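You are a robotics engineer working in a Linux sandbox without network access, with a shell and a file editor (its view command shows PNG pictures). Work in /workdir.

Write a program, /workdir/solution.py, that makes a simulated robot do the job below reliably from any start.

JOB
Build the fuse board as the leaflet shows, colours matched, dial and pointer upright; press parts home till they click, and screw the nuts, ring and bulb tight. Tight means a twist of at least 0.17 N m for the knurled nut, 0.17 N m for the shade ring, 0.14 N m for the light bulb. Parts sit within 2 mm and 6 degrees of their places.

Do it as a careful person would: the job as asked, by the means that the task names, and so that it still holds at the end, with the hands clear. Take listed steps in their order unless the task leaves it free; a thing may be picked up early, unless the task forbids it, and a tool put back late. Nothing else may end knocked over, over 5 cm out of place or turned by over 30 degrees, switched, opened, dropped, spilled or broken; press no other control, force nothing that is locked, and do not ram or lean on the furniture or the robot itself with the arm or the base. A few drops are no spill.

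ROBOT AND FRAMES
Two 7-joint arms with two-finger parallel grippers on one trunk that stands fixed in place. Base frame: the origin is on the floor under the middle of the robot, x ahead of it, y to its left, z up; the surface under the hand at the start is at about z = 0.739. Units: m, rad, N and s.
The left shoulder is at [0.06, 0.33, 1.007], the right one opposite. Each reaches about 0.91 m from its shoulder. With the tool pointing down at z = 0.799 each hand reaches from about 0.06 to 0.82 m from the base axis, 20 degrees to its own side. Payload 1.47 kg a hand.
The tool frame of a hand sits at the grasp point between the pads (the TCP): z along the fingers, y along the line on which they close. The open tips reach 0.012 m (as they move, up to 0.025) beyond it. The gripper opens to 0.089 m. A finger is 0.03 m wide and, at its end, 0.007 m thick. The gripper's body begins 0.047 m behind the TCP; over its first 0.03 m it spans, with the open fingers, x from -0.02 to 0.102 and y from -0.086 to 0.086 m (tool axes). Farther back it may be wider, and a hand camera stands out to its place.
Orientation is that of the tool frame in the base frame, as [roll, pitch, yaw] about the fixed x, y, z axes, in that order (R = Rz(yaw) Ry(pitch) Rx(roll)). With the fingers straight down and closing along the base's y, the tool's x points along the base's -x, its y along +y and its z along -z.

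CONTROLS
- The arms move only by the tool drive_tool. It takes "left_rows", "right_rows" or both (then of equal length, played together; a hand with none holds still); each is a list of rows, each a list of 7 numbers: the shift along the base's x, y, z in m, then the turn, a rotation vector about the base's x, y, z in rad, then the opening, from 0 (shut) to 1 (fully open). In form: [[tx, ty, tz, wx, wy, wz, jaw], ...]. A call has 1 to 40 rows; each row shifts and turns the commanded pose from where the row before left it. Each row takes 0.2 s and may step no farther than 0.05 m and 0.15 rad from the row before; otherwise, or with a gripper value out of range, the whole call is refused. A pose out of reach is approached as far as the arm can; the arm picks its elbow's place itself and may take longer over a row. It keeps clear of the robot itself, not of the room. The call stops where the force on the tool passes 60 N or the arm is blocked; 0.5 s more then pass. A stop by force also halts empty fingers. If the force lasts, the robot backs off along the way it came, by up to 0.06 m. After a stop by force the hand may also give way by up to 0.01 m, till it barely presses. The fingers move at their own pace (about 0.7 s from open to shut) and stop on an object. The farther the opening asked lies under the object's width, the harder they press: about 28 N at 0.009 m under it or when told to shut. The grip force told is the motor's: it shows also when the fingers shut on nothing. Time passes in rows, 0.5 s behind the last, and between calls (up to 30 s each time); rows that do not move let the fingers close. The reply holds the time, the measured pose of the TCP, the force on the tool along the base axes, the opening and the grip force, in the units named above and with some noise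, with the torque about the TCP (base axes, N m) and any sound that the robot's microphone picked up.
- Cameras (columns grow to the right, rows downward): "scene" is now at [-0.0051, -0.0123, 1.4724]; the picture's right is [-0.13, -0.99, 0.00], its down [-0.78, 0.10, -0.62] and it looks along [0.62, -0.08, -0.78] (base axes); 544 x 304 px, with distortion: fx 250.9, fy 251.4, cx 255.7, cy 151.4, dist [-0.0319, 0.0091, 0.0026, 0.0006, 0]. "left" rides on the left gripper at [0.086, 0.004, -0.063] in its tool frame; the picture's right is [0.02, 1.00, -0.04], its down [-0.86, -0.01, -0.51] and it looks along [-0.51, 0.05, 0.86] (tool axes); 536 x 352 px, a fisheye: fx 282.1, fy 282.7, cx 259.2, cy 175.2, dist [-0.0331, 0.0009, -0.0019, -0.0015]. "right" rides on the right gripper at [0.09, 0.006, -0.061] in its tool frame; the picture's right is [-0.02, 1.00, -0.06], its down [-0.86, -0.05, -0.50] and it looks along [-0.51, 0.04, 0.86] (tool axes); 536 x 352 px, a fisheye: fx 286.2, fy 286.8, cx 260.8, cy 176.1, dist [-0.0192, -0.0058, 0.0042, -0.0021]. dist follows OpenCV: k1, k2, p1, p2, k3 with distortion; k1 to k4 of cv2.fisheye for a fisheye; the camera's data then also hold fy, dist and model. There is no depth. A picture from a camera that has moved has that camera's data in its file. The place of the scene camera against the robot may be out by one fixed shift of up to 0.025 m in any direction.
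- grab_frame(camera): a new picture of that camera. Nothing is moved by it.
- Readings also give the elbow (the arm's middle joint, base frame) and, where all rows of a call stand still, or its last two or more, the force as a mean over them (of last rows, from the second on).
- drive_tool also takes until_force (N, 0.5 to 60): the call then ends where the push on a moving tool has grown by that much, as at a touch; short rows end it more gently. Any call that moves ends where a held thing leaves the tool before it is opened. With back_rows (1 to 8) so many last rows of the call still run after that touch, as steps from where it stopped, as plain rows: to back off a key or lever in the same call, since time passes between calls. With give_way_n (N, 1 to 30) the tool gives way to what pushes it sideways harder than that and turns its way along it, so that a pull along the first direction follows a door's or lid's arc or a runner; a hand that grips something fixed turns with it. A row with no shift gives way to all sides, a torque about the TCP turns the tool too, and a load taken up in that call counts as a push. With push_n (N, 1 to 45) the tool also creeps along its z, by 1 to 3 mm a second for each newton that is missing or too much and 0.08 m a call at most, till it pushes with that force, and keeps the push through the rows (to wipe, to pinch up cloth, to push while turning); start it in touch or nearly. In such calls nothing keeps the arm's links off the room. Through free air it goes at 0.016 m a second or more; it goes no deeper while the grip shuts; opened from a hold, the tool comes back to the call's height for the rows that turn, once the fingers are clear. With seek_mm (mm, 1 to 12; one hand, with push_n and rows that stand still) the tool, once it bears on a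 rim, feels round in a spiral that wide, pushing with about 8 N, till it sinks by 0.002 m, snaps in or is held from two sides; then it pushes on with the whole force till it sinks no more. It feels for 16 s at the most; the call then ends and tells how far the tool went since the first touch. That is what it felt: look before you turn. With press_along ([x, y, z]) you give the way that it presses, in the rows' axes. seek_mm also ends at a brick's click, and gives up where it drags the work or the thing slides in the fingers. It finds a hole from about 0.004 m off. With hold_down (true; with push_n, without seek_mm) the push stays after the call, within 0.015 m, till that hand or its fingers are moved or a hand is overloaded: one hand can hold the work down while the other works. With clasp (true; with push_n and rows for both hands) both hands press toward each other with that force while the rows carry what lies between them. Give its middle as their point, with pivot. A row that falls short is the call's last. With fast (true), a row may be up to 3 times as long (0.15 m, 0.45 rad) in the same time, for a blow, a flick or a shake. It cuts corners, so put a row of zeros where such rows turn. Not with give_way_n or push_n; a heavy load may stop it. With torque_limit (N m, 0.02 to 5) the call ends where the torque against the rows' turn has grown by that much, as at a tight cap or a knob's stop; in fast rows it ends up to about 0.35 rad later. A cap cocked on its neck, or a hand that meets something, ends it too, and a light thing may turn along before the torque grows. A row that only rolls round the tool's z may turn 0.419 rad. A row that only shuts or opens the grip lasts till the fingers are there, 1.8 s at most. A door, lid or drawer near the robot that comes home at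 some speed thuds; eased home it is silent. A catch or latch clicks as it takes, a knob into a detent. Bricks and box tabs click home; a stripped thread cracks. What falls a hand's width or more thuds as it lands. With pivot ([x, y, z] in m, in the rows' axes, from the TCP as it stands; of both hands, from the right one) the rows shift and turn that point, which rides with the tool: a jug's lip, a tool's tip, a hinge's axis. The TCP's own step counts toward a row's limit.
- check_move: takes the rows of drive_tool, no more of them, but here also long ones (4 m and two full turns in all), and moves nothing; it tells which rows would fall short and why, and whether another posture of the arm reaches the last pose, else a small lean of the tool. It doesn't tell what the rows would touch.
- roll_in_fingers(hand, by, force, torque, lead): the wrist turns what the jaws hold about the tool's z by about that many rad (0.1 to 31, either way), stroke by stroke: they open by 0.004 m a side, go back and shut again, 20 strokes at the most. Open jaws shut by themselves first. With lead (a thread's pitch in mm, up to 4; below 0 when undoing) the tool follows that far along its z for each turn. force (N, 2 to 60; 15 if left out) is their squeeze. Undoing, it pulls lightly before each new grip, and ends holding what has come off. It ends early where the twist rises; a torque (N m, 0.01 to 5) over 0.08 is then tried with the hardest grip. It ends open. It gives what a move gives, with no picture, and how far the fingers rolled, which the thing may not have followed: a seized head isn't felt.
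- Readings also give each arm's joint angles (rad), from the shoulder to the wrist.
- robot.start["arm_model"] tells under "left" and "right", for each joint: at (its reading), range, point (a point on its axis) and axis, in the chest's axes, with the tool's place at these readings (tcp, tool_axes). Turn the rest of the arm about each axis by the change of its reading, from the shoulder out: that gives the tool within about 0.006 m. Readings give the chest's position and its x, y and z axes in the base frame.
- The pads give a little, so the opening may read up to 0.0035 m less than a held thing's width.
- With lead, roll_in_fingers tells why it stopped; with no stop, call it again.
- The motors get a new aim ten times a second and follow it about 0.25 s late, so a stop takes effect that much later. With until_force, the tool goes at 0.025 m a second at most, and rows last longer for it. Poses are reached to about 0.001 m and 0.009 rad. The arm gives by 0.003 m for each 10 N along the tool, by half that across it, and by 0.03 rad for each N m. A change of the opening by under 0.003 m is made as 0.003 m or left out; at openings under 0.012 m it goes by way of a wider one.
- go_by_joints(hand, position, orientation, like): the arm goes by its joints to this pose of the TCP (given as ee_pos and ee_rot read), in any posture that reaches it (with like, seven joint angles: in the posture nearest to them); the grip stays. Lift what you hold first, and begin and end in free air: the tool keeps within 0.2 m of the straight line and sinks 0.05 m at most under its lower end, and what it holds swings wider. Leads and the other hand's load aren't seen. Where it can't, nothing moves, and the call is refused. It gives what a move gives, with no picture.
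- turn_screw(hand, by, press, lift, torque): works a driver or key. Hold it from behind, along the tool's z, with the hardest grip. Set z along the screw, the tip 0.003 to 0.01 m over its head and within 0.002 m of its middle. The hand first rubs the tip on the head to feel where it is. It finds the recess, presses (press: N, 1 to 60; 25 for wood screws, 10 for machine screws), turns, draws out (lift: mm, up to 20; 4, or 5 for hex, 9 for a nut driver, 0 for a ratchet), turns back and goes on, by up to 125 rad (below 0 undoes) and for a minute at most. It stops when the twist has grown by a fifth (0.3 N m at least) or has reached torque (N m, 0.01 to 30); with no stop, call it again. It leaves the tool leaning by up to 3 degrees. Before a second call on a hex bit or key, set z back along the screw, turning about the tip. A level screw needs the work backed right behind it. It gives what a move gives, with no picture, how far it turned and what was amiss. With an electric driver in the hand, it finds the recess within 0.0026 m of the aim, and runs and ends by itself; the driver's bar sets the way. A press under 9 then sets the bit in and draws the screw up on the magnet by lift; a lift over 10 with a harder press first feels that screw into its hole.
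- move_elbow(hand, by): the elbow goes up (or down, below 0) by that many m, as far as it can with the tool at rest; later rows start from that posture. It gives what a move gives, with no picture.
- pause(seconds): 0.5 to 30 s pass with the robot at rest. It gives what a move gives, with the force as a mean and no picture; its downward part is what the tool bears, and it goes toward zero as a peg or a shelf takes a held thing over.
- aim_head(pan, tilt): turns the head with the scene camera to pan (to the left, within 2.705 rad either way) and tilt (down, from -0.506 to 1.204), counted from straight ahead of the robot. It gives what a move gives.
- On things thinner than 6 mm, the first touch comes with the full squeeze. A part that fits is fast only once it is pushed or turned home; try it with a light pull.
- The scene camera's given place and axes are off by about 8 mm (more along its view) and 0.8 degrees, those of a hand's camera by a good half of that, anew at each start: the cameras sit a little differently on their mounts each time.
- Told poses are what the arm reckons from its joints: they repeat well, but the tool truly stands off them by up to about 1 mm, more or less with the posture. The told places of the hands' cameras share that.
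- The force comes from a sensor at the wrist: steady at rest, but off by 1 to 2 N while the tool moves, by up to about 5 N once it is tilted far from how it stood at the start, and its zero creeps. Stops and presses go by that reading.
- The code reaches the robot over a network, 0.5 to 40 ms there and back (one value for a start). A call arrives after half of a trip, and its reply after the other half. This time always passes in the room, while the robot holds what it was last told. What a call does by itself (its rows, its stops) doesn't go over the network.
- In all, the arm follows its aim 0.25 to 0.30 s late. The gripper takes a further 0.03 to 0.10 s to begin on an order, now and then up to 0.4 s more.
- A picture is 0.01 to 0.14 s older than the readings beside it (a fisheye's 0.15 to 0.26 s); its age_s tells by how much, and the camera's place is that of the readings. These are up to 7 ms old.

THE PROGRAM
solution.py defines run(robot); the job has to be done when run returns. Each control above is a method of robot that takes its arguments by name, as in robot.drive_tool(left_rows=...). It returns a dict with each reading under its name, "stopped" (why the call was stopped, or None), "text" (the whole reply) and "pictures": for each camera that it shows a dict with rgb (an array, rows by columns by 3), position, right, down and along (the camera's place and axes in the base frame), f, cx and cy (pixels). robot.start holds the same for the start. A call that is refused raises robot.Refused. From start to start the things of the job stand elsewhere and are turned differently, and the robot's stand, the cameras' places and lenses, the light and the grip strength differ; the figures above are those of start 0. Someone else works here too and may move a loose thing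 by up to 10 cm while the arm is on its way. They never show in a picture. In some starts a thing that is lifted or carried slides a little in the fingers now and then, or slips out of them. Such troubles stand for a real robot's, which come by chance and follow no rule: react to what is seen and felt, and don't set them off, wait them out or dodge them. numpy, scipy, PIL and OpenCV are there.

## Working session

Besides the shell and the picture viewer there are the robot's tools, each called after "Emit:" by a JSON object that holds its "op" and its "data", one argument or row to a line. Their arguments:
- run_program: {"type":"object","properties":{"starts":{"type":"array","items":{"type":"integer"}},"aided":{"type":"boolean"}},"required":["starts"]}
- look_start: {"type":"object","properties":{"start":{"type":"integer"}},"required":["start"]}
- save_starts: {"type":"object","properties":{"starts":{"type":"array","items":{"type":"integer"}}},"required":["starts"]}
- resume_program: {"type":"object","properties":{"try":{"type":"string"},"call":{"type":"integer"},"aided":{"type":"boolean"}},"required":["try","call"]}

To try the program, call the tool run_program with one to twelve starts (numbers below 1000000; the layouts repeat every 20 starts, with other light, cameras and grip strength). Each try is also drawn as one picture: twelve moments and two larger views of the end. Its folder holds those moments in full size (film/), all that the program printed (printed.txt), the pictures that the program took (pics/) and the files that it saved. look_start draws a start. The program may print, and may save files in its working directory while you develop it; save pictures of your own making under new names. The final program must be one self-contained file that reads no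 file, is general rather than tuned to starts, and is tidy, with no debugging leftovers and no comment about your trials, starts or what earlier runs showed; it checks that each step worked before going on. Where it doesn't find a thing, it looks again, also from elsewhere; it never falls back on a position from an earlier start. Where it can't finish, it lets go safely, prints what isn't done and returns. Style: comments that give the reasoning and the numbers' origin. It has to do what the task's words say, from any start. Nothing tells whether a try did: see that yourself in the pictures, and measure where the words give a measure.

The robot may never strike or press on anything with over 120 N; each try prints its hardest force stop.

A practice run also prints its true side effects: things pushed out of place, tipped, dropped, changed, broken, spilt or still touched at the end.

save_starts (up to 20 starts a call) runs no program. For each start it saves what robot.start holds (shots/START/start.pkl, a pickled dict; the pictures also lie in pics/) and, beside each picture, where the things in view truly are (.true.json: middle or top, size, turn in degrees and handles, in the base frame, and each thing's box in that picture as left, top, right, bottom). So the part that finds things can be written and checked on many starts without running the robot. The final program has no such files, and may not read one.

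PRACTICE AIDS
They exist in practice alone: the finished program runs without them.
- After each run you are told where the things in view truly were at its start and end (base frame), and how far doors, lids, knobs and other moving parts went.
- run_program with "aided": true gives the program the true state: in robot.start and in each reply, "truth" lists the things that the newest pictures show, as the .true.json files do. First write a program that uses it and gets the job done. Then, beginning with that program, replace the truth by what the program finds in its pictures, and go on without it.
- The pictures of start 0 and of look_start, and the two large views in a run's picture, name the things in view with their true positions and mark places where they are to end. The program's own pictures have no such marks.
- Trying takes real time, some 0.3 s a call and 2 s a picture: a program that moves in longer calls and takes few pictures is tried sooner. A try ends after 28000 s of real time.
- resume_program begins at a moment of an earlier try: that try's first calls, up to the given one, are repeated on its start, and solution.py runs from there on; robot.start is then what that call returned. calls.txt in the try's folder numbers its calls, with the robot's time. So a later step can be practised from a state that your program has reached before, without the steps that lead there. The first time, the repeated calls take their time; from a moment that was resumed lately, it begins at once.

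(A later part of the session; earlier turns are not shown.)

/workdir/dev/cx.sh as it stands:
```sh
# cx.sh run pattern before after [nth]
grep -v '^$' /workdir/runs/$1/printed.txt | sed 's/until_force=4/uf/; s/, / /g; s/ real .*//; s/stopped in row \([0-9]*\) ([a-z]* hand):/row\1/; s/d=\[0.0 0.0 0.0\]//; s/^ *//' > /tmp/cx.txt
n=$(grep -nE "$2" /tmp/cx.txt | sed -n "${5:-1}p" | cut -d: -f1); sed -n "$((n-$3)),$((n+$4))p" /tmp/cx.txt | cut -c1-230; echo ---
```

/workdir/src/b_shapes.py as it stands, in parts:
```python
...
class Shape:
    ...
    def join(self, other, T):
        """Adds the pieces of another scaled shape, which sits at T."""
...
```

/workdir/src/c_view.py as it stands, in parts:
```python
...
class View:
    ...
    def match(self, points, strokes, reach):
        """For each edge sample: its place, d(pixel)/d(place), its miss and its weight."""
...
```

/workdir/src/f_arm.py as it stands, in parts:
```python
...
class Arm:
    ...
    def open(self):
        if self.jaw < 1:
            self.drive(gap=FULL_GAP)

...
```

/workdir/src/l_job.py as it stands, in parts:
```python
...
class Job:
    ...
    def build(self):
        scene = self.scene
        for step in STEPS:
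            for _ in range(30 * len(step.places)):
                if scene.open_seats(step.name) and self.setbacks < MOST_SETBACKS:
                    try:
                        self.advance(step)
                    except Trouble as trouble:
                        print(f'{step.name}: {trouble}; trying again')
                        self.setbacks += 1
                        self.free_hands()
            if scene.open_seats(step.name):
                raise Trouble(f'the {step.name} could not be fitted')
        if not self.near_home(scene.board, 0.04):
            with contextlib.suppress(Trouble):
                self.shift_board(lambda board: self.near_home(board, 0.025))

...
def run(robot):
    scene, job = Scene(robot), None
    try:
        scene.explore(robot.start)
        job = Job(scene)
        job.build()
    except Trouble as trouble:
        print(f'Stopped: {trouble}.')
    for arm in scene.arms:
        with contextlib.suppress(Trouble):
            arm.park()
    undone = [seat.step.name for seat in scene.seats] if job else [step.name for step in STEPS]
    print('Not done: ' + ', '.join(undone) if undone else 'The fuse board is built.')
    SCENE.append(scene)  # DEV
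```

```bash
cd /workdir && cat src/i_plan.py src/j_scene.py
```

```text
# ---------------------------------------------------------------------------------------------
# The leaflet's steps, and how to bring a part to its seat.

# In the drawings' millimetres. places: on the panel. home: height of the part's underside over the
# panel. entry: how far above home it meets the rim or the pegs. floor: how far above its underside
# the fingers must keep. top, span: how high on the part, and how far apart, the fingertips press.
# A screwed part has a pitch, and the twist (N m) that the job asks. Ring and bulb are let go some
# way above home: met by a stiff hand, their thread jerks the holder out of its clips.
Step = collections.namedtuple('Step', 'name places home entry floor top span clicks pitch twist let_go',
                              defaults=(0, True, 0, 0, 0))
STEPS = (Step(BUSH, BUSHES_AT, -11.5, 11.5, 11.5, 21.4),
         Step(LAMP, [(x, LAMP_Y) for x in WAYS], -21, 21, 21, 38.8),
         Step(KNOB, [KNOB_AT], 0, 11.5, 0, 22),
         Step(METER, [METER_AT], -20, 20, 20, 33.2, span=42),
         Step(BASE, [(x, FUSE_Y) for x in WAYS], 0, 10, 0, 28.2, span=62),
         Step(CARRIER, [(x, FUSE_Y) for x in WAYS], 12.2, 16, 16, 40),
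         Step(BLOCK, [NEUTRAL_AT], 0, 29, 0, 18, clicks=False),
         Step(LINK, [NEUTRAL_AT], 18, 11, 0, 11.8, clicks=False),
         Step(NUT, STUDS_AT, 20.6, 8.4, 9, 17.7, clicks=False, pitch=1.75, twist=0.17),
         Step(HOLDER, [HOLDER_AT], -9, 9, 9, 18, span=38),
         Step(RING, [HOLDER_AT], 9, 29, 1, 15.6, span=36, clicks=False, pitch=3, twist=0.17, let_go=12),
         Step(BULB, [HOLDER_AT], 19, 19, 19, 73.3, clicks=False, pitch=3.6, twist=0.14, let_go=12))

RISE = 0.08                 # the tool comes down from, and leaves to, this height
SLACK = 0.012               # the open fingers stand so much wider than the part
SPINS = hinge(2, np.arange(24) * 15 * DEG)

# The arm takes the part at the tool pose pick, with this opening, and lets it go at drop. held is
# the part's pose in the tool's frame; final tells whether it goes to its seat.
Move = collections.namedtuple('Move', 'cost arm pick drop held width opening final')
NO_MOVE = Move(np.inf, *[None] * 7)


class Part:
    def __init__(self, kind, tints, T):
        self.kind, self.tints = kind, tints
        self.rest_at(T)

    def rest_at(self, T, ground=None):
        """With a ground, the part sits in a seat without being fast; else it lies on a flat."""
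        self.pose, self.seated = T, ground is not None
        self.ground = ground if self.seated else apply(T, self.kind.shape.outer)[:, 2].min()

    @property
    def spot(self):
        return np.r_[apply(self.pose, self.kind.shape.middle)[:2], self.ground]


class Stage:
    """Poses of a part that differ only in place and heading, and what each costs from there on.

    The fingers keep above ground, and open by slack. The tool leans by max_lean at most, at
    lean_cost for each rad^2, and by max_roll sideways. A part that is brought here may be let go
    from as high as fall. The camera had best be near the focus.
    """

    def __init__(self, poses, ground, costs=0.0, max_lean=62 * DEG, lean_cost=0.8, max_roll=15 * DEG,
                 slack=SLACK, fall=0.0, focus=None):
        self.poses, self.ground, self.costs = poses, ground, costs + np.zeros(len(poses))
        self.max_lean, self.lean_cost, self.max_roll = max_lean, lean_cost, max_roll
        self.slack, self.fall, self.focus = slack, fall, focus


class Planner:
    """Works back from the seat: upright on the bench, before that on its side, before that as it lies.

    A part is set down on the way if it has to be turned up, handed to the other arm or held anew.
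    Costs count in such extra moves; jitter blurs them, so that a retry goes another way.
    """

    def __init__(self, arms, bench, kind, jitter=0.0):
        self.arms, self.bench, self.kind = arms, bench, kind
        self.twins = SPINS if kind.symmetry == ROUND or kind.name == METER else SPINS[::24 // kind.symmetry]
        self.whim = jitter * np.random.default_rng(int(100 * jitter)).normal(size=(3, 4)) * (0.2, 0.2, 0.2, 1)

    def grips(self, pinch, start, end):
        """For each lean, the best grip that suits both stages, its cost, and the fall that it needs."""
        good, costs = np.ones(len(pinch.tools), bool), pinch.costs
        points = np.vstack([finger_points(pinch.width + SLACK), BODY_POINTS])
        margins = np.where(np.arange(-len(points), 0) < -len(BODY_POINTS), 1.8 * MM, 14 * MM)
        for stage, allowed in ((start, 0), (end, end.fall)):
            up, falls = stage.poses[0][2] @ pinch.tools, np.zeros(len(good))
            lean = np.arccos(-up[:, 2].clip(-1, 1))
            good &= (lean < stage.max_lean) & (np.abs(up[:, 1]) < np.sin(stage.max_roll))
            falls[good] = (stage.ground + margins - up[good, :3] @ points.T - up[good, 3:]).max(1).clip(0)
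            good &= falls <= allowed
            costs = costs + stage.lean_cost * lean ** 2 + 2 * np.abs(up[:, 1]) + 200 * falls
        order = np.flatnonzero(good)[np.argsort(costs[good])]
        chosen = order[np.unique(pinch.leans[order], return_index=True)[1]]
        return pinch.tools[chosen], costs[chosen], falls[chosen]

    def efforts(self, arm, stage, grips, width, falls=0.0):
        """What it costs the arm to have each grip (rows) on each of the stage's poses (columns)."""
        tools = stage.poses @ grips[:, None]
        tools[..., 2, 3] += np.reshape(falls, (-1, 1))
        tools = tools.reshape(-1, 4, 4)
        costs, opening = np.tile(stage.costs, len(grips)), min(FULL_GAP, width + stage.slack)
        flange = tools[:, :3, 3] - WRIST_TO_TCP[2] * tools[:, :3, 2]
        free = np.isfinite(costs) & (np.linalg.norm(flange - SHOULDER[arm.side], axis=1) < 0.725)
        free[free] = self.bench.hand_room(tools[free], opening) > 0.5 * MM
        tools, costs[~free] = tools[free], np.inf
        joints = arm.postures(tools, RISE)
        # Better a roomy place, a bent elbow, a wrist bent forwards, and a short way.
        costs[free] += (0.25 * (self.bench.hand_room(tools, opening, 1) < 0)
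                        + 2 * (1.1 - joints[:, 3]).clip(0) ** 2 + (np.abs(joints[:, 6]) - 2.5).clip(0)
                        + 0.5 * (0.6 - joints[:, 5]).clip(0, 0.6) + 0.7 * (joints[:, 5] < 0)
                        + 0.04 * np.abs(joints - arm.joints).max(1) + np.abs((tools[:, :3] * self.whim).sum((1, 2))))
        if stage.focus is not None:
            costs[free] += 1.5 * np.linalg.norm(((tools @ arm.camera)[:, :3, 3] - stage.focus)[:, :2], axis=1)
        return np.nan_to_num(costs, nan=np.inf, posinf=np.inf).reshape(len(grips), -1)

    def moves(self, start, end, paired=False):
        """The cheapest move from each of one stage's poses to the next stage; if paired, to the same number."""
        best = [NO_MOVE] * len(start.poses)
        for pinch in self.kind.pinches:
            grips, costs, falls = self.grips(pinch, start, end)
            for arm in self.arms if len(grips) and pinch.width < FULL_GAP - 4 * MM else ():
                taking = self.efforts(arm, start, grips, pinch.width) + costs[:, None]
                usable = np.flatnonzero(np.isfinite(taking).any(1))
                usable = usable[np.argsort(taking[usable].min(1))[:16]]
                if not len(usable):
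                    continue
                leaving = self.efforts(arm, end, grips[usable], pinch.width, falls[usable])
                ends = np.arange(len(start.poses))[None] % len(end.poses) if paired else leaving.argmin(1)[:, None]
                totals = taking[usable] + np.take_along_axis(leaving, ends, 1)
                for i, k in enumerate(totals.argmin(0)):
                    if totals[k, i] < best[i].cost:
                        grip, goal = grips[usable[k]], end.poses[np.broadcast_to(ends, totals.shape)[k, i]]
                        best[i] = Move(totals[k, i], arm, start.poses[i] @ grip, raised(goal @ grip, falls[usable[k]]),
                                       inverse(grip), pinch.width, min(FULL_GAP, pinch.width + start.slack),
                                       end.focus is not None)
        return best

    def on_bench(self, rest, **limits):
        spots = np.array([pose(at) for at in self.bench.free_spots(self.kind.shape.radius)])
        spins = SPINS if self.kind.name == METER else SPINS[::2]
        return Stage((spots[:, None] @ spins @ rest).reshape(-1, 4, 4), self.bench.top, **limits)

    def take(self, part, end, best=NO_MOVE):
        """The cheapest move of the part to a stage, if it beats the best so far."""
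        poses = pose(part.spot) @ SPINS @ pose(-part.spot) @ part.pose
        period = 24 // len(self.twins) if abs(part.pose[2, 2]) > 0.98 else 24
        askew = np.abs((np.arange(24) + period // 2) % period - period // 2) * 15
        square = np.where(askew == 0, 0, np.inf)
        starts = [Stage(poses, part.ground, square), Stage(poses, part.ground, square + 0.7, slack=SLACK / 2)]
        if end.focus is None and not part.seated:
            # Wide open fingers can also take a part askew: it turns as they close. That extends the reach.
            starts.append(Stage(poses, part.ground, np.where(askew <= 45, 1 + askew / 30, np.inf), slack=0.055))
        for start in starts:
            if best.cost > start.costs.min() + end.costs.min():
                best = min(best, *self.moves(start, end, self.dial_matters(end)), key=lambda move: move.cost)
        return best

    def dial_matters(self, end):
        """The voltmeter can be taken from any side, but has to arrive with its dial upright."""
        return self.kind.name == METER and end.focus is not None

    def next_move(self, part, step, seat, floor, focus):
        kind, upright = self.kind, part.pose[2, 2] > 0.98
        # Nuts and ring are turned as they are held. The bulb can't stand on the bench, so it is
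        # set into the holder with the tool leaning, and held anew there.
        leaning = (85 * DEG, 0.3) if kind.name == BULB else (3 * DEG, 0) if step.pitch else (35 * DEG, 4)
        stage = Stage(seat @ self.twins, floor, 0, *leaning, slack=SLACK / 2, focus=focus)
        best = self.take(part, stage) if not part.seated and (upright or kind.name == BULB) else NO_MOVE
        rests = kind.rests[1:2] if kind.name == BULB else kind.rests[:1] if upright else kind.rests[:2]
        if not upright and all(part.pose[2, :3] @ rest[2, :3] < 0.99 for rest in rests):
            rests = rests + [kind.resting(part.pose)]
        for rest in rests:
            if best.cost < stage.costs.min() + (1.5 if upright else 2.2):
                break
            later, stage = stage, self.on_bench(rest, fall=0.007)
            stage.costs = 1 + np.array([move.cost for move in self.moves(stage, later, self.dial_matters(later))])
            best = self.take(part, stage, best)
        if not (best.arm or upright):
            return self.topple(part)
        if best.arm and kind.name == METER and upright:
            return best._replace(held=inverse(best.pick) @ part.pose)
        return best

    def topple(self, part):
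        """What can't be turned up neatly is tilted that way as far as the hand can, and let go low."""
        axis = unit(cross(part.pose[:3, 2] + 0.05 * part.pose[:3, 0], Z))
        if self.kind.symmetry == HALF_TURN:
            axis = part.pose[:3, 1] * np.copysign(1, axis @ part.pose[:3, 1])
        for angle in (100, 80, 55):
            rest = self.kind.resting(turn(axis * angle * DEG) @ part.pose)
            if (move := self.take(part, self.on_bench(rest, max_roll=58 * DEG, fall=0.025))).arm:
                break
        return move


# ---------------------------------------------------------------------------------------------
# What lies where.

def footprint(shape, T):
    return cv2.convexHull((apply(T, shape.outer)[:, :2] / MM).astype('f4'))


def overlap(a, b):
    return cv2.intersectConvexConvex(a, b)[0] / min(cv2.contourArea(a), cv2.contourArea(b))


class Seat:
    def __init__(self, step, place, scale):
        self.step, self.colour = step, None
        self.entry, self.floor, self.top, self.span, self.let_go = (
            length * scale * MM for length in (step.entry, step.floor, step.top, step.span, step.let_go))
        self.pose = pose(np.array([*place, PANEL_TOP + step.home]) * scale * MM)


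class Scene:
    """The board with what is built on it, its open seats, and the loose parts."""

    def __init__(self, robot):
        self.bench = Bench()
        self.finder = Finder(self.bench)
        self.arms = left, right = [Arm(robot, side, self.bench) for side in SHOULDER]
        left.other, right.other = right, left
        self.parts, self.seats, self.doubts = [], [], []
        self.built, self.board_lost = None, False

    def clicks(self):
        return sum(arm.clicks for arm in self.arms)

    def things(self, but=None):
        board = [(self.built, self.board)] if self.built else []
        return board + [(part.kind.shape, part.pose) for part in self.parts if part is not but]

    def furnish(self, taken=None):
        self.bench.furnish(self.things(taken), [(taken.kind.shape, taken.pose)] if taken else [])

    def chart(self, views):
        self.bench.clear[:] = TALLEST
        for view in views:
            self.bench.carve(view)
        if not self.seats:
            self.bench.find_wall()
        self.furnish()

    def survey(self, jitter=0.0):
        """Pictures of the whole bench, each arm taking its own half."""
        views = []
        for arm, ys in zip(self.arms, ((0.5, 0.29, 0.08), (-0.47, -0.27, -0.07))):
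            arm.other.park()
            for x, y in [(0.4, y) for y in ys] + [(0.72, y) for y in ys[::-1]]:
                point = np.r_[(x, y) + jitter * CHANCE.uniform(-0.2, 0.2, 2), self.bench.top]
                if point @ self.bench.wall[0] < self.bench.wall[1] - 0.03:
                    with contextlib.suppress(Trouble):
                        views.append(arm.look_at(point, 0.32, jitter))
                        self.bench.carve(views[-1])
                        self.bench.find_wall()
                        self.furnish()
        arm.park()
        return views

    def explore(self, start):
        bench, views = self.bench, [arm.view(start) for arm in self.arms]
        bench.learn_wood(views)
        self.chart(views)
        for jitter in (0, 0.3, 0.5):
            views += self.survey(jitter)
            errors = {side: rough_camera_error([v for v in views if v.side == side]) for side in SHOULDER}
            for view in views:
                view.correct(errors[view.side])
            with contextlib.suppress(Trouble):
                self.board, self.scale = calibrate(*self.finder.find_board(views), views, errors)
                shape = draw_board().scaled(self.scale)
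                say('board', self.board[:3, 3], self.scale, [round(v.agreement(shape, self.board), 2) for v in views])  # DEV
                if max(view.agreement(shape, self.board) for view in views) > 0.5:
                    break
        else:
            raise Trouble('the board was not found')
        self.built, self.home, bench.top = shape, self.board, self.board[2, 3]
        for arm in self.arms:
            arm.camera_error = errors[arm.side]
        bench.learn_wood(views)
        self.chart(views)
        self.finder.learn_panel(self.built, self.board, views)
        self.kinds = make_kinds(self.scale)
        self.seats = [Seat(step, place, self.scale) for step in STEPS for place in step.places]
        colours = self.finder.patch_colours(self.board, self.scale, views)
        for name in (LAMP, BASE, CARRIER):
            for seat, colour in zip(self.open_seats(name), colours):
                seat.colour = colour
        say('colours', colours)  # DEV
        self.take_stock(views)

    def review(self, name):
        """Forgets where the loose things were and surveys the bench anew, above all for this kind."""
        views = self.survey(0.3)
        self.find_board_again(views)
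        self.parts = [part for part in self.parts if part.seated]
        self.chart(views)
        self.take_stock(views, name)

    def open_seats(self, name):
        return [seat for seat in self.seats if seat.step.name == name]

    def loose(self, name):
        return [part for part in self.parts if part.kind.name == name]

    def beyond_board(self, points):
        """How far outside the board's outline the points lie."""
        local = np.abs(apply(inverse(self.board), points)[..., :2])
        return (local - np.multiply(BOARD_SIZE, self.scale * MM / 2)).max(-1)

    def take_stock(self, views, name=None, near=None):
        """Searches the pictures for the parts that are missing.

        With a name, only for that kind: it may have fallen, so also tipped over and on the board.
        """
        bench = self.bench
        missing = {kind: len(self.open_seats(kind.name)) + (kind.name == STAND) - len(self.loose(kind.name))
                   for kind in self.kinds.values()}
        wanted = [(kind, rest) for kind in missing if missing[kind] > 0
                  for rest in (range(len(kind.rests)) if kind.name == name else [kind.lies])]
        spots = bench.grid(16)[cv2.blur((bench.maps[0] == 0).astype('f4'), (41, 41))[::16, ::16] > 0.05]
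        spots = spots[self.beyond_board(spots) > -0.02]
        if name:
            panel = bench.grid(16, PANEL_TOP * self.scale * MM)
            spots = np.vstack([spots, panel[self.beyond_board(panel) < 0.02]])
        spots = spots[np.min([np.linalg.norm((spots - at)[:, :2], axis=1) for at in SHOULDER.values()], 0) < 0.93]
        if near is not None:
            spots = spots[np.linalg.norm((spots - near)[:, :2], axis=1) < 0.25]
        found = []
        for merit, *sighting in self.finder.search(wanted, spots, views, self.things()):
            found.append((merit, Part(*sighting)))
        for seat in self.open_seats(name):
            found += self.look_in(seat, views)
        found = [(merit * self.trust(part), part) for merit, part in found]
        for merit, part in sorted(found, key=lambda f: -f[0]):
            on_panel = part.ground > bench.top + 0.01
            if on_panel == (self.beyond_board(part.spot) < 0) and missing[part.kind] > 0 and merit > 0.3:
                outline = footprint(part.kind.shape, part.pose)
                if all(overlap(outline, footprint(*thing)) < 0.15 for thing in self.things()[int(on_panel):]):
                    missing[part.kind] -= 1
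                    self.parts.append(part)
                    say('found', part.kind.name, part.spot, '%.2f tilt %.0f' % (merit, angle_between(part.pose[:3, 2], Z) / DEG))  # DEV
        self.furnish()

    def trust(self, part):
        """A sighting counts less among the other job's things at the far right, and where it has misled before."""
        doubts = sum(kind is part.kind and np.linalg.norm(spot - part.spot) < 0.02 for kind, spot in self.doubts)
        return 0.8 ** (doubts + 2 * (part.spot[1] < -0.68))

    def look_in(self, seat, views):
        """Sightings (merit, part) of a part that has dropped into this seat."""
        kind, home, found = self.kinds[seat.step.name], self.board @ seat.pose, []
        views = self.finder.best_views(home[:3, 3] + 0.04 * Z, views, (), 2)
        for share in (0.1, 0.4, 0.7) if views else ():
            T = raised(home, share * seat.entry)
            part = Part(kind, self.finder.tints(self.finder.tones_of(kind.shape, T, views, TINT)), T)
            part.rest_at(fit(kind.shape, T, views, FREE[2:3], others=self.things()), home[2, 3] + seat.floor)
            found.append((self.finder.merit(kind.shape, part.pose, views, self.things()) - 0.1, part))
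        return found

    def overlook(self, point, span, jitter=0.0):
        """A picture of a point by the nearer arm, or else by the other."""
        for arm in sorted(self.arms, key=lambda arm: np.linalg.norm(SHOULDER[arm.side] - point)):
            with contextlib.suppress(Trouble):
                arm.other.park()
                view = arm.look_at(point, span, jitter)
                self.bench.carve(view)
                return view
        raise Trouble('no view of that place')

    def look_for(self, part, near):
        """Looks for a part that is gone: from two sides where it was last, then over the whole bench."""
        self.forget(part)
        name, near = part.kind.name, np.r_[near[:2], self.bench.top]
        known, views = len(self.loose(name)), []
        with contextlib.suppress(Trouble):
            views += [self.overlook(near, 0.26, 0.05)]
            views += [self.overlook(near, 0.26, 1.0)]
        self.take_stock(views, name, near)
        if len(self.loose(name)) == known:
            self.review(name)

    def confirm(self, part, view):
        """Takes a part's pose from a close look; tells whether it is there at all."""
        kind, others = part.kind, self.things(part)
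        self.bench.carve(view)
        best = expected = self.finder.examine(kind, part.pose, [view], others)
        terms, rivals = self.finder.terms, []  # DEV
        if not part.seated:
            rivals = self.finder.search([(kind, rest) for rest in range(len(kind.rests))], [part.spot], [view], others)
            # It takes more to show that the part lies on another face than that it has shifted.
            best = max([expected, *rivals],
                       key=lambda s: s[0] + 0.04 * (s is expected) + 0.05 * (s[3][2, :3] @ part.pose[2, :3] > 0.9))
        merit, _, tints, T = best
        say('confirm', kind.name, '%.2f' % expected[0], terms.round(2), 'rivals', [('%.2f' % r[0], int(angle_between(r[3][:3, 2], Z) / DEG)) for r in rivals[:3]], 'moved', ((T - part.pose)[:2, 3] / MM).round(1), check(view, kind, T))  # DEV
        if merit > 0.33:
            part.tints, part.pose = tints, T
        return merit > 0.33

    def forget(self, part):
        self.parts.remove(part)
        self.furnish()

    def follow_board(self, view, in_hand=(), pivot=None):
        """Takes the board's pose from a close look; tells whether it is about where it was.

        A part that feels for its seat may shove it by some millimetres; a tight thread turns it about the pivot.
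        """
        others, best, agreement = [*in_hand, *self.things()[1:]], self.board, 0
        turns = [] if pivot is None else [pose(pivot) @ turn(-a * DEG * Z) @ pose(-pivot) for a in range(2, 16, 2)]
        for guess in [np.eye(4), *turns, *map(pose, 0.007 * circle(6))]:
            T = fit(self.built, guess @ self.board, [view], FLAT, (9, 6, 4, 3, 2, 2), others)
            if (a := view.agreement(self.built, T, others)) > agreement:
                best, agreement = T, a
            if agreement > 0.68:
                break
        say('board moved', ((best - self.board)[:2, 3] / MM).round(1), (turn_of(best @ inverse(self.board))[2] / DEG).round(2), 'agree %.2f' % agreement)  # DEV
        if agreement > 0.48:
            self.bench.vacate(self.things()[:1])
            self.board = best
        return agreement > 0.48

    def find_board_again(self, views=None):
        views = views or [self.overlook(self.board[:3, 3], 0.38, jitter) for jitter in (0.0, 0.5)]
        rough = self.finder.find_board(views)[0]
        rough = max((rough, rough @ turn(np.pi * Z)), key=lambda T: T[:3, 0] @ self.board[:3, 0])
        self.bench.vacate(self.things()[:1])
        fits = [fit(self.built, T, views, FLAT, (12, 12, 9, 9, 6, 6, 4, 3, 2)) for T in (self.board, rough)]
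        self.board = max(fits, key=lambda T: sum(view.agreement(self.built, T) for view in views))
        self.board_lost = False
        say('board found again', self.board[:2, 3])  # DEV
        self.furnish()
```

Emit:
{"op": "run_program", "data": {
  "starts": [13,9,0,5,2,6],
  "aided": true
}}

```text
start 13: the program ran to its end; ended at 2703 s after 1662 calls; force stops 0; side effects: none; picture: runs/017_start13/film.png
truly, at the start (base frame, m): fuse board middle [0.443, 0.147, 0.768], turned -1.0 degrees; neutral block middle [0.554, -0.061, 0.744], turned 19.0 degrees; brass link middle [0.694, 0.08, 0.741], turned -87.0 degrees; blue-marked fuse base middle [0.714, 0.575, 0.749], turned 103.0 degrees; blue-marked fuse carrier middle [0.387, 0.38, 0.748], turned -154.0 degrees; pilot lamp middle [0.677, 0.459, 0.749], turned -8.0 degrees; red-marked fuse base middle [0.668, -0.1, 0.749], turned 6.0 degrees; red-marked fuse carrier middle [0.695, 0.165, 0.748], turned -92.0 degrees; pilot lamp middle [0.645, 0.22, 0.749], turned -11.0 degrees; yellow-marked fuse base middle [0.54, 0.364, 0.749], turned 12.0 degrees; yellow-marked fuse carrier middle [0.728, 0.283, 0.748], turned 77.0 degrees; pilot lamp middle [0.501, 0.535, 0.749], turned 122.0 degrees; voltmeter middle [0.672, -0.328, 0.751], turned 140.0 degrees; selector knob middle [0.589, 0.415, 0.746], turned 5.0 degrees; cable bush middle [0.435, -0.29, 0.745], turned 29.0 degrees; cable bush middle [0.433, -0.149, 0.745], turned -72.0 degrees
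truly, at the end (base frame, m): fuse board middle [0.443, 0.146, 0.768], turned -2.0 degrees; neutral block middle [0.557, 0.1, 0.782], turned -2.0 degrees; brass link middle [0.557, 0.101, 0.796], turned -2.0 degrees; blue-marked fuse base middle [0.39, 0.13, 0.787], turned -2.0 degrees; blue-marked fuse carrier middle [0.39, 0.13, 0.805], turned 178.0 degrees; pilot lamp middle [0.393, 0.213, 0.772], turned -79.0 degrees; red-marked fuse base middle [0.443, 0.129, 0.788], turned -2.0 degrees; red-marked fuse carrier middle [0.443, 0.129, 0.806], turned -3.0 degrees; pilot lamp middle [0.445, 0.211, 0.772], turned -135.0 degrees; yellow-marked fuse base middle [0.495, 0.127, 0.787], turned -2.0 degrees; yellow-marked fuse carrier middle [0.496, 0.127, 0.805], turned -1.0 degrees; pilot lamp middle [0.498, 0.209, 0.772], turned -100.0 degrees; voltmeter middle [0.332, 0.202, 0.77], turned -2.0 degrees; selector knob middle [0.329, 0.112, 0.784], turned -2.0 degrees; cable bush middle [0.468, 0.063, 0.772], turned 135.0 degrees; cable bush middle [0.414, 0.065, 0.772], turned -101.0 degrees

start 9: the program ran to its end; ended at 2208 s after 1362 calls; force stops 0; side effects: none; picture: runs/017_start9/film.png
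truly, at the start (base frame, m): fuse board middle [0.61, 0.04, 0.777], turned -93.0 degrees; neutral block middle [0.412, -0.321, 0.75], turned 94.0 degrees; brass link middle [0.337, -0.179, 0.747], turned -33.0 degrees; blue-marked fuse base middle [0.662, 0.3, 0.755], turned 161.0 degrees; blue-marked fuse carrier middle [0.429, 0.261, 0.754], turned -21.0 degrees; pilot lamp middle [0.579, 0.519, 0.755], turned -46.0 degrees; yellow-marked fuse base middle [0.52, 0.29, 0.755], turned -32.0 degrees; yellow-marked fuse carrier middle [0.858, -0.371, 0.754], turned 69.0 degrees; pilot lamp middle [0.722, 0.261, 0.755], turned -12.0 degrees; red-marked fuse base middle [0.511, 0.464, 0.755], turned -9.0 degrees; red-marked fuse carrier middle [0.393, 0.08, 0.754], turned 86.0 degrees; pilot lamp middle [0.697, 0.449, 0.755], turned -142.0 degrees; voltmeter middle [0.625, -0.224, 0.758], turned -101.0 degrees; selector knob middle [0.645, -0.425, 0.752], turned -174.0 degrees; cable bush middle [0.39, -0.03, 0.752], turned -1.0 degrees; cable bush middle [0.746, -0.17, 0.752], turned 139.0 degrees
truly, at the end (base frame, m): fuse board middle [0.607, 0.039, 0.777], turned -94.0 degrees; neutral block middle [0.553, -0.085, 0.792], turned 86.0 degrees; brass link middle [0.552, -0.084, 0.808], turned -94.0 degrees; blue-marked fuse base middle [0.592, 0.099, 0.798], turned 86.0 degrees; blue-marked fuse carrier middle [0.592, 0.099, 0.818], turned 86.0 degrees; pilot lamp middle [0.683, 0.093, 0.782], turned -144.0 degrees; yellow-marked fuse base middle [0.588, 0.04, 0.798], turned -94.0 degrees; yellow-marked fuse carrier middle [0.588, 0.04, 0.818], turned -94.0 degrees; pilot lamp middle [0.679, 0.035, 0.782], turned -157.0 degrees; red-marked fuse base middle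 [0.585, -0.018, 0.798], turned -94.0 degrees; red-marked fuse carrier middle [0.585, -0.018, 0.818], turned -93.0 degrees; pilot lamp middle [0.676, -0.023, 0.782], turned 143.0 degrees; voltmeter middle [0.673, 0.161, 0.779], turned -94.0 degrees; selector knob middle [0.574, 0.167, 0.795], turned -93.0 degrees; cable bush middle [0.518, 0.075, 0.782], turned -56.0 degrees; cable bush middle [0.514, 0.015, 0.782], turned -92.0 degrees

start 0: the program ran to its end; ended at 2070 s after 1234 calls; force stops 0; side effects: none; picture: runs/017_start0/film.png
truly, at the start (base frame, m): fuse board middle [0.677, -0.101, 0.772], turned -87.0 degrees; neutral block middle [0.434, 0.261, 0.748], turned -15.0 degrees; brass link middle [0.442, -0.178, 0.745], turned 33.0 degrees; red-marked fuse base middle [0.647, -0.435, 0.753], turned 89.0 degrees; red-marked fuse carrier middle [0.644, -0.492, 0.752], turned 83.0 degrees; pilot lamp middle [0.692, 0.17, 0.753], turned -145.0 degrees; blue-marked fuse base middle [0.759, 0.313, 0.753], turned -77.0 degrees; blue-marked fuse carrier middle [0.828, 0.075, 0.752], turned -107.0 degrees; pilot lamp middle [0.831, 0.0, 0.753], turned 74.0 degrees; yellow-marked fuse base middle [0.663, -0.382, 0.753], turned -85.0 degrees; yellow-marked fuse carrier middle [0.612, 0.286, 0.752], turned 71.0 degrees; pilot lamp middle [0.689, 0.1, 0.753], turned 31.0 degrees; voltmeter middle [0.592, -0.306, 0.755], turned -119.0 degrees; selector knob middle [0.475, 0.194, 0.75], turned -73.0 degrees; cable bush middle [0.872, -0.539, 0.75], turned -16.0 degrees; cable bush middle [0.38, 0.002, 0.75], turned 161.0 degrees
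truly, at the end (base frame, m): fuse board middle [0.671, -0.107, 0.772], turned -88.0 degrees; neutral block middle [0.634, -0.222, 0.786], turned -88.0 degrees; brass link middle [0.633, -0.222, 0.8], turned 92.0 degrees; red-marked fuse base middle [0.652, -0.056, 0.791], turned 92.0 degrees; red-marked fuse carrier middle [0.652, -0.056, 0.808], turned -88.0 degrees; pilot lamp middle [0.733, -0.053, 0.776], turned -102.0 degrees; blue-marked fuse base middle [0.654, -0.108, 0.791], turned -88.0 degrees; blue-marked fuse carrier middle [0.654, -0.108, 0.808], turned 92.0 degrees; pilot lamp middle [0.735, -0.105, 0.776], turned 93.0 degrees; yellow-marked fuse base middle [0.656, -0.16, 0.791], turned 92.0 degrees; yellow-marked fuse carrier middle [0.656, -0.16, 0.808], turned 92.0 degrees; pilot lamp middle [0.737, -0.157, 0.776], turned 122.0 degrees; voltmeter middle [0.719, 0.006, 0.774], turned -89.0 degrees; selector knob middle [0.63, 0.003, 0.788], turned -88.0 degrees; cable bush middle [0.589, -0.084, 0.776], turned -8.0 degrees; cable bush middle [0.59, -0.136, 0.776], turned -167.0 degrees

start 5: the program ran to its end; ended at 2182 s after 1538 calls; force stops 0; side effects: none; picture: runs/017_start5/film.png
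truly, at the start (base frame, m): fuse board middle [0.596, -0.096, 0.768], turned -90.0 degrees; neutral block middle [0.577, 0.209, 0.741], turned -57.0 degrees; brass link middle [0.481, -0.425, 0.738], turned -119.0 degrees; yellow-marked fuse base middle [0.513, -0.513, 0.746], turned 84.0 degrees; yellow-marked fuse carrier middle [0.363, -0.139, 0.745], turned 59.0 degrees; pilot lamp middle [0.723, 0.315, 0.746], turned 132.0 degrees; red-marked fuse base middle [0.412, 0.275, 0.746], turned 169.0 degrees; red-marked fuse carrier middle [0.526, -0.315, 0.745], turned -97.0 degrees; pilot lamp middle [0.805, 0.134, 0.746], turned -73.0 degrees; blue-marked fuse base middle [0.679, -0.371, 0.746], turned 160.0 degrees; blue-marked fuse carrier middle [0.715, 0.128, 0.745], turned 173.0 degrees; pilot lamp middle [0.36, 0.121, 0.746], turned -35.0 degrees; voltmeter middle [0.903, 0.252, 0.749], turned -70.0 degrees; selector knob middle [0.461, -0.36, 0.743], turned -75.0 degrees; cable bush middle [0.748, -0.133, 0.743], turned -167.0 degrees; cable bush middle [0.342, -0.195, 0.743], turned 9.0 degrees
truly, at the end (base frame, m): fuse board middle [0.595, -0.096, 0.768], turned -90.0 degrees; neutral block middle [0.577, 0.209, 0.741], turned -57.0 degrees; brass link middle [0.481, -0.425, 0.738], turned -119.0 degrees; yellow-marked fuse base middle [0.327, 0.008, 0.746], turned -30.0 degrees; yellow-marked fuse carrier middle [0.363, -0.139, 0.745], turned 59.0 degrees; pilot lamp middle [0.665, -0.039, 0.772], turned -21.0 degrees; red-marked fuse base middle [0.442, 0.341, 0.746], turned 168.0 degrees; red-marked fuse carrier middle [0.526, -0.315, 0.745], turned -97.0 degrees; pilot lamp middle [0.666, -0.096, 0.772], turned 180.0 degrees; blue-marked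 fuse base middle [0.576, -0.096, 0.788], turned -90.0 degrees; blue-marked fuse carrier middle [0.715, 0.128, 0.745], turned 173.0 degrees; pilot lamp middle [0.666, -0.153, 0.772], turned -62.0 degrees; voltmeter middle [0.651, 0.027, 0.77], turned -90.0 degrees; selector knob middle [0.553, 0.026, 0.786], turned -90.0 degrees; cable bush middle [0.505, -0.068, 0.772], turned 9.0 degrees; cable bush middle [0.505, -0.126, 0.772], turned -21.0 degrees

start 2: the program ran to its end; ended at 485 s after 305 calls; force stops 0; side effects: none; picture: runs/017_start2/film.png
truly, at the start (base frame, m): fuse board middle [0.629, 0.057, 0.773], turned -71.0 degrees; neutral block middle [0.457, -0.052, 0.747], turned 114.0 degrees; brass link middle [0.543, -0.188, 0.744], turned 124.0 degrees; red-marked fuse base middle [0.784, 0.225, 0.752], turned 0.0 degrees; red-marked fuse carrier middle [0.87, -0.226, 0.751], turned -93.0 degrees; pilot lamp middle [0.463, 0.3, 0.752], turned -7.0 degrees; blue-marked fuse base middle [0.705, 0.406, 0.752], turned -136.0 degrees; blue-marked fuse carrier middle [0.858, 0.414, 0.751], turned -69.0 degrees; pilot lamp middle [0.675, 0.545, 0.752], turned -48.0 degrees; yellow-marked fuse base middle [0.604, 0.336, 0.752], turned 89.0 degrees; yellow-marked fuse carrier middle [0.66, -0.206, 0.751], turned 32.0 degrees; pilot lamp middle [0.573, 0.538, 0.752], turned -176.0 degrees; voltmeter middle [0.418, 0.128, 0.755], turned 117.0 degrees; selector knob middle [0.48, -0.428, 0.749], turned -119.0 degrees; cable bush middle [0.862, -0.299, 0.749], turned 149.0 degrees; cable bush middle [0.69, -0.139, 0.749], turned -80.0 degrees
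truly, at the end (base frame, m): fuse board middle [0.629, 0.057, 0.773], turned -71.0 degrees; neutral block middle [0.457, -0.052, 0.747], turned 114.0 degrees; brass link middle [0.543, -0.188, 0.744], turned 124.0 degrees; red-marked fuse base middle [0.784, 0.225, 0.752], turned 0.0 degrees; red-marked fuse carrier middle [0.87, -0.226, 0.751], turned -93.0 degrees; pilot lamp middle [0.463, 0.3, 0.752], turned -7.0 degrees; blue-marked fuse base middle [0.705, 0.406, 0.752], turned -136.0 degrees; pilot lamp middle [0.344, 0.024, 0.752], turned 73.0 degrees; yellow-marked fuse base middle [0.604, 0.336, 0.752], turned 89.0 degrees; yellow-marked fuse carrier middle [0.66, -0.206, 0.751], turned 32.0 degrees; voltmeter middle [0.418, 0.128, 0.755], turned 117.0 degrees; selector knob middle [0.48, -0.428, 0.749], turned -119.0 degrees; cable bush middle [0.556, 0.002, 0.777], turned -109.0 degrees; cable bush middle [0.538, 0.055, 0.777], turned -140.0 degrees; knurled nut middle [0.595, -0.289, 0.747], turned -94.0 degrees; knurled nut middle [0.739, -0.167, 0.747], turned 149.0 degrees

start 6: the program ran to its end; ended at 1091 s after 774 calls; force stops 0; side effects: none; picture: runs/017_start6/film.png
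truly, at the start (base frame, m): fuse board middle [0.669, 0.057, 0.777], turned -77.0 degrees; neutral block middle [0.571, 0.408, 0.753], turned 45.0 degrees; brass link middle [0.642, -0.15, 0.75], turned 120.0 degrees; yellow-marked fuse base middle [0.619, 0.283, 0.757], turned 46.0 degrees; yellow-marked fuse carrier middle [0.506, 0.095, 0.756], turned 12.0 degrees; pilot lamp middle [0.828, -0.024, 0.757], turned -91.0 degrees; red-marked fuse base middle [0.664, 0.534, 0.757], turned -1.0 degrees; red-marked fuse carrier middle [0.44, 0.23, 0.756], turned -54.0 degrees; pilot lamp middle [0.461, 0.174, 0.757], turned 88.0 degrees; blue-marked fuse base middle [0.415, -0.066, 0.757], turned -30.0 degrees; blue-marked fuse carrier middle [0.734, 0.342, 0.756], turned -118.0 degrees; pilot lamp middle [0.483, 0.406, 0.757], turned 18.0 degrees; voltmeter middle [0.804, 0.405, 0.76], turned 176.0 degrees; selector knob middle [0.723, -0.364, 0.755], turned 54.0 degrees; cable bush middle [0.749, -0.179, 0.754], turned -122.0 degrees; cable bush middle [0.509, -0.324, 0.754], turned -122.0 degrees
truly, at the end (base frame, m): fuse board middle [0.666, 0.063, 0.777], turned -76.0 degrees; neutral block middle [0.571, 0.408, 0.753], turned 45.0 degrees; brass link middle [0.642, -0.15, 0.75], turned 120.0 degrees; yellow-marked fuse base middle [0.619, 0.283, 0.757], turned 46.0 degrees; yellow-marked fuse carrier middle [0.506, 0.095, 0.756], turned 12.0 degrees; pilot lamp middle [0.716, 0.13, 0.781], turned 137.0 degrees; red-marked fuse base middle [0.664, 0.534, 0.757], turned -1.0 degrees; red-marked fuse carrier middle [0.44, 0.23, 0.756], turned -54.0 degrees; pilot lamp middle [0.729, 0.079, 0.781], turned -169.0 degrees; blue-marked fuse base middle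 [0.385, 0.073, 0.757], turned -29.0 degrees; blue-marked fuse carrier middle [0.734, 0.342, 0.756], turned -118.0 degrees; pilot lamp middle [0.453, -0.1, 0.762], turned 87.0 degrees; voltmeter middle [0.804, 0.405, 0.76], turned 176.0 degrees; selector knob middle [0.723, -0.364, 0.755], turned 54.0 degrees; cable bush middle [0.581, 0.069, 0.781], turned -77.0 degrees; cable bush middle [0.594, 0.018, 0.781], turned -57.0 degrees
```

```bash
cd /workdir && cat > dev/sum.py <<'EOF'
import sys,glob,re,collections
# sum.py RUN [starts]: troubles and the end of each try
for d in sorted(glob.glob('/workdir/runs/%s_start*'%sys.argv[1]), key=lambda d:int(d.split('start')[1].split('_')[0])):
    if len(sys.argv)>2 and d.split('start')[1] not in sys.argv[2:]: continue
    L=[l.strip() for l in open(d+'/printed.txt') if l.strip()]
    t=0; out=[]; 
    for l in L:
        m=re.match(r'(\d+)\.\d [lr] ',l)
        if m: t=int(m.group(1))
        if 'trying again' in l or l.startswith(('Stopped','Not done','The fuse','SHIFT','REFUSED','Traceback','PUSHED','board found again')) or re.match(r'\w*Error',l):
            s=l.replace('; trying again','')[:110]
            if out and out[-1][1]==s: out[-1][2]+=1
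            else: out.append([t,s,1])
        if m and 'heard' in l and ('pop' in l or 'thud' in l or 'crack' in l): out.append([t,l[l.index('heard'):][:40],1])
    print('##',d.split('/')[-1],'; '.join('%d %s%s'%(a,b,' x%d'%c if c>1 else '') for a,b,c in out))
EOF
python3 dev/sum.py 017
```

```text
## 017_start0 199 pilot lamp: the fingers shut on nothing; 624 fuse base: it has slid in the fingers x2; 1256 knurled nut: it did not go in; 2009 heard: pop fingers rolled: 11.17 strokes; 2067 The fuse board is built.
## 017_start2 176 pilot lamp: there is no clear way x4; 229 board found again [0.6278 0.0573]; 229 pilot lamp: there is no clear way x5; 297 board found again [0.6278 0.0576]; 297 pilot lamp: there is no clear way x5; 360 board found again [0.6277 0.0576]; 460 board found again [0.6279 0.0576]; 460 pilot lamp: there is no clear way x2; 480 Stopped: the pilot lamp could not be fitted.; 480 Not done: pilot lamp, pilot lamp, pilot lamp, selector knob, voltmeter, fuse base, fuse base, fuse base, fuse 
## 017_start5 340 PUSHED ON [-1.9 -0.8  2.3] True; 633 fuse base: the fingers shut on nothing; 633 fuse base: there is no clear way x3; 672 board found again [ 0.5967 -0.0955]; 718 fuse base: it has slid in the fingers; 774 heard: pop; 858 fuse base: it did not go home; 927 PUSHED ON [-1.7 -0.5  5.1] True; 967 fuse base: it did not go home; 1082 fuse base: it has left its seat; 1185 fuse base: it did not go home; 1229 board found again [ 0.5957 -0.0957]; 1260 fuse base: it is stuck, and the board would come up with it; 1328 PUSHED ON [-5.3  0.8 48. ] False; 1364 fuse base: it has left its seat; 1477 fuse base: it did not go home; 1528 fuse base: it has slid in the fingers; 1596 PUSHED ON [ 3.8 -7.7  9.7] True; 1605 fuse base: it has left its seat; 1645 board found again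 [ 0.5956 -0.0957]; 1686 REFUSED left {'hand': 'left', 'position': [0.36186813602398893, 0.24719925295947684, 0.9719638203678637], 'lik; 1735 board found again [ 0.596  -0.0957]; 1780 heard: pop; 1789 fuse base: it slipped out of the fingers; 1857 fuse base: it has slid in the fingers; 1926 PUSHED ON [-4.7 -1.8 50. ] False; 1948 fuse base: it did not go home; 1965 fuse base: it is stuck, and the board would come up with it x2; 2029 board found again [ 0.5952 -0.0957]; 2063 fuse base: it is stuck, and the board would come up with it; 2173 fuse base: it did not go home; 2175 Stopped: the fuse base could not be fitted.; 2179 Not done: fuse base, fuse carrier, fuse carrier, fuse carrier, neutral block, brass link, knurled nut, knurled
## 017_start6 94 cable bush: it has slid in the fingers x2; 387 pilot lamp: it was not where it had been; 425 pilot lamp: no grip suited it x3; 488 board found again [0.6664 0.0634]; 511 pilot lamp: no grip suited it x5; 590 board found again [0.6665 0.0634]; 685 board found again [0.6664 0.0634]; 761 pilot lamp: no grip suited it x4; 797 REFUSED left {'hand': 'left', 'position': [0.34947241681680696, 0.22897798821451343, 0.952289909481893], 'like x2; 839 board found again [0.6663 0.0635]; 866 pilot lamp: no grip suited it x5; 903 REFUSED left {'hand': 'left', 'position': [0.356197568371456, 0.17357334663474377, 0.9523033190688596], 'like'; 943 board found again [0.6665 0.0632]; 967 pilot lamp: no grip suited it x5; 1052 board found again [0.6665 0.0634]; 1075 pilot lamp: no grip suited it x2; 1083 Stopped: the pilot lamp could not be fitted.; 1086 Not done: pilot lamp, selector knob, voltmeter, fuse base, fuse base, fuse base, fuse carrier, fuse carrier, f
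## 017_start9 108 PUSHED ON [-0.4  0.1  1. ] True; 132 cable bush: the fingers shut on nothing; 514 selector knob: it has slid in the fingers; 760 fuse base: it has slid in the fingers; 774 fuse base: it is not held as planned; 1519 knurled nut: it has slid in the fingers; 1584 knurled nut: it did not go in; 2033 light bulb: it is not held as planned; 2084 heard: pop fingers rolled: 1.047 strokes; 2204 The fuse board is built.
## 017_start13 621 fuse base: it has slid in the fingers; 968 brass link: it slipped out of the fingers; 1057 knurled nut: it slipped out of the fingers; 1708 heard: pop fingers rolled: 5.411 strokes; 1929 heard: pop fingers rolled: 17.453 stroke; 2008 light bulb: it did not go home; 2033 heard: pop; 2043 light bulb: something is in the way; 2051 light bulb: it was not where it had been; 2183 light bulb: it did not go home; 2228 board found again [0.4437 0.1459]; 2262 light bulb: it was not where it had been; 2294 light bulb: the fingers shut on nothing; 2323 REFUSED left {'hand': 'left', 'position': [0.2776593410922406, 0.19515987555662923, 0.8947722299036026], 'like; 2328 light bulb: the fingers shut on nothing x3; 2454 board found again [0.4439 0.1459]; 2486 REFUSED right {'hand': 'right', 'position': [0.3115365272688544, 0.20878034807024992, 0.8880332354835576], 'li x2; 2488 light bulb: the way was cut short; 2510 light bulb: the fingers shut on nothing x4; 2641 board found again [0.4439 0.1462]; 2674 light bulb: the fingers met something; 2696 light bulb: the fingers shut on nothing; 2696 Stopped: the light bulb could not be fitted.; 2700 Not done: light bulb
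```

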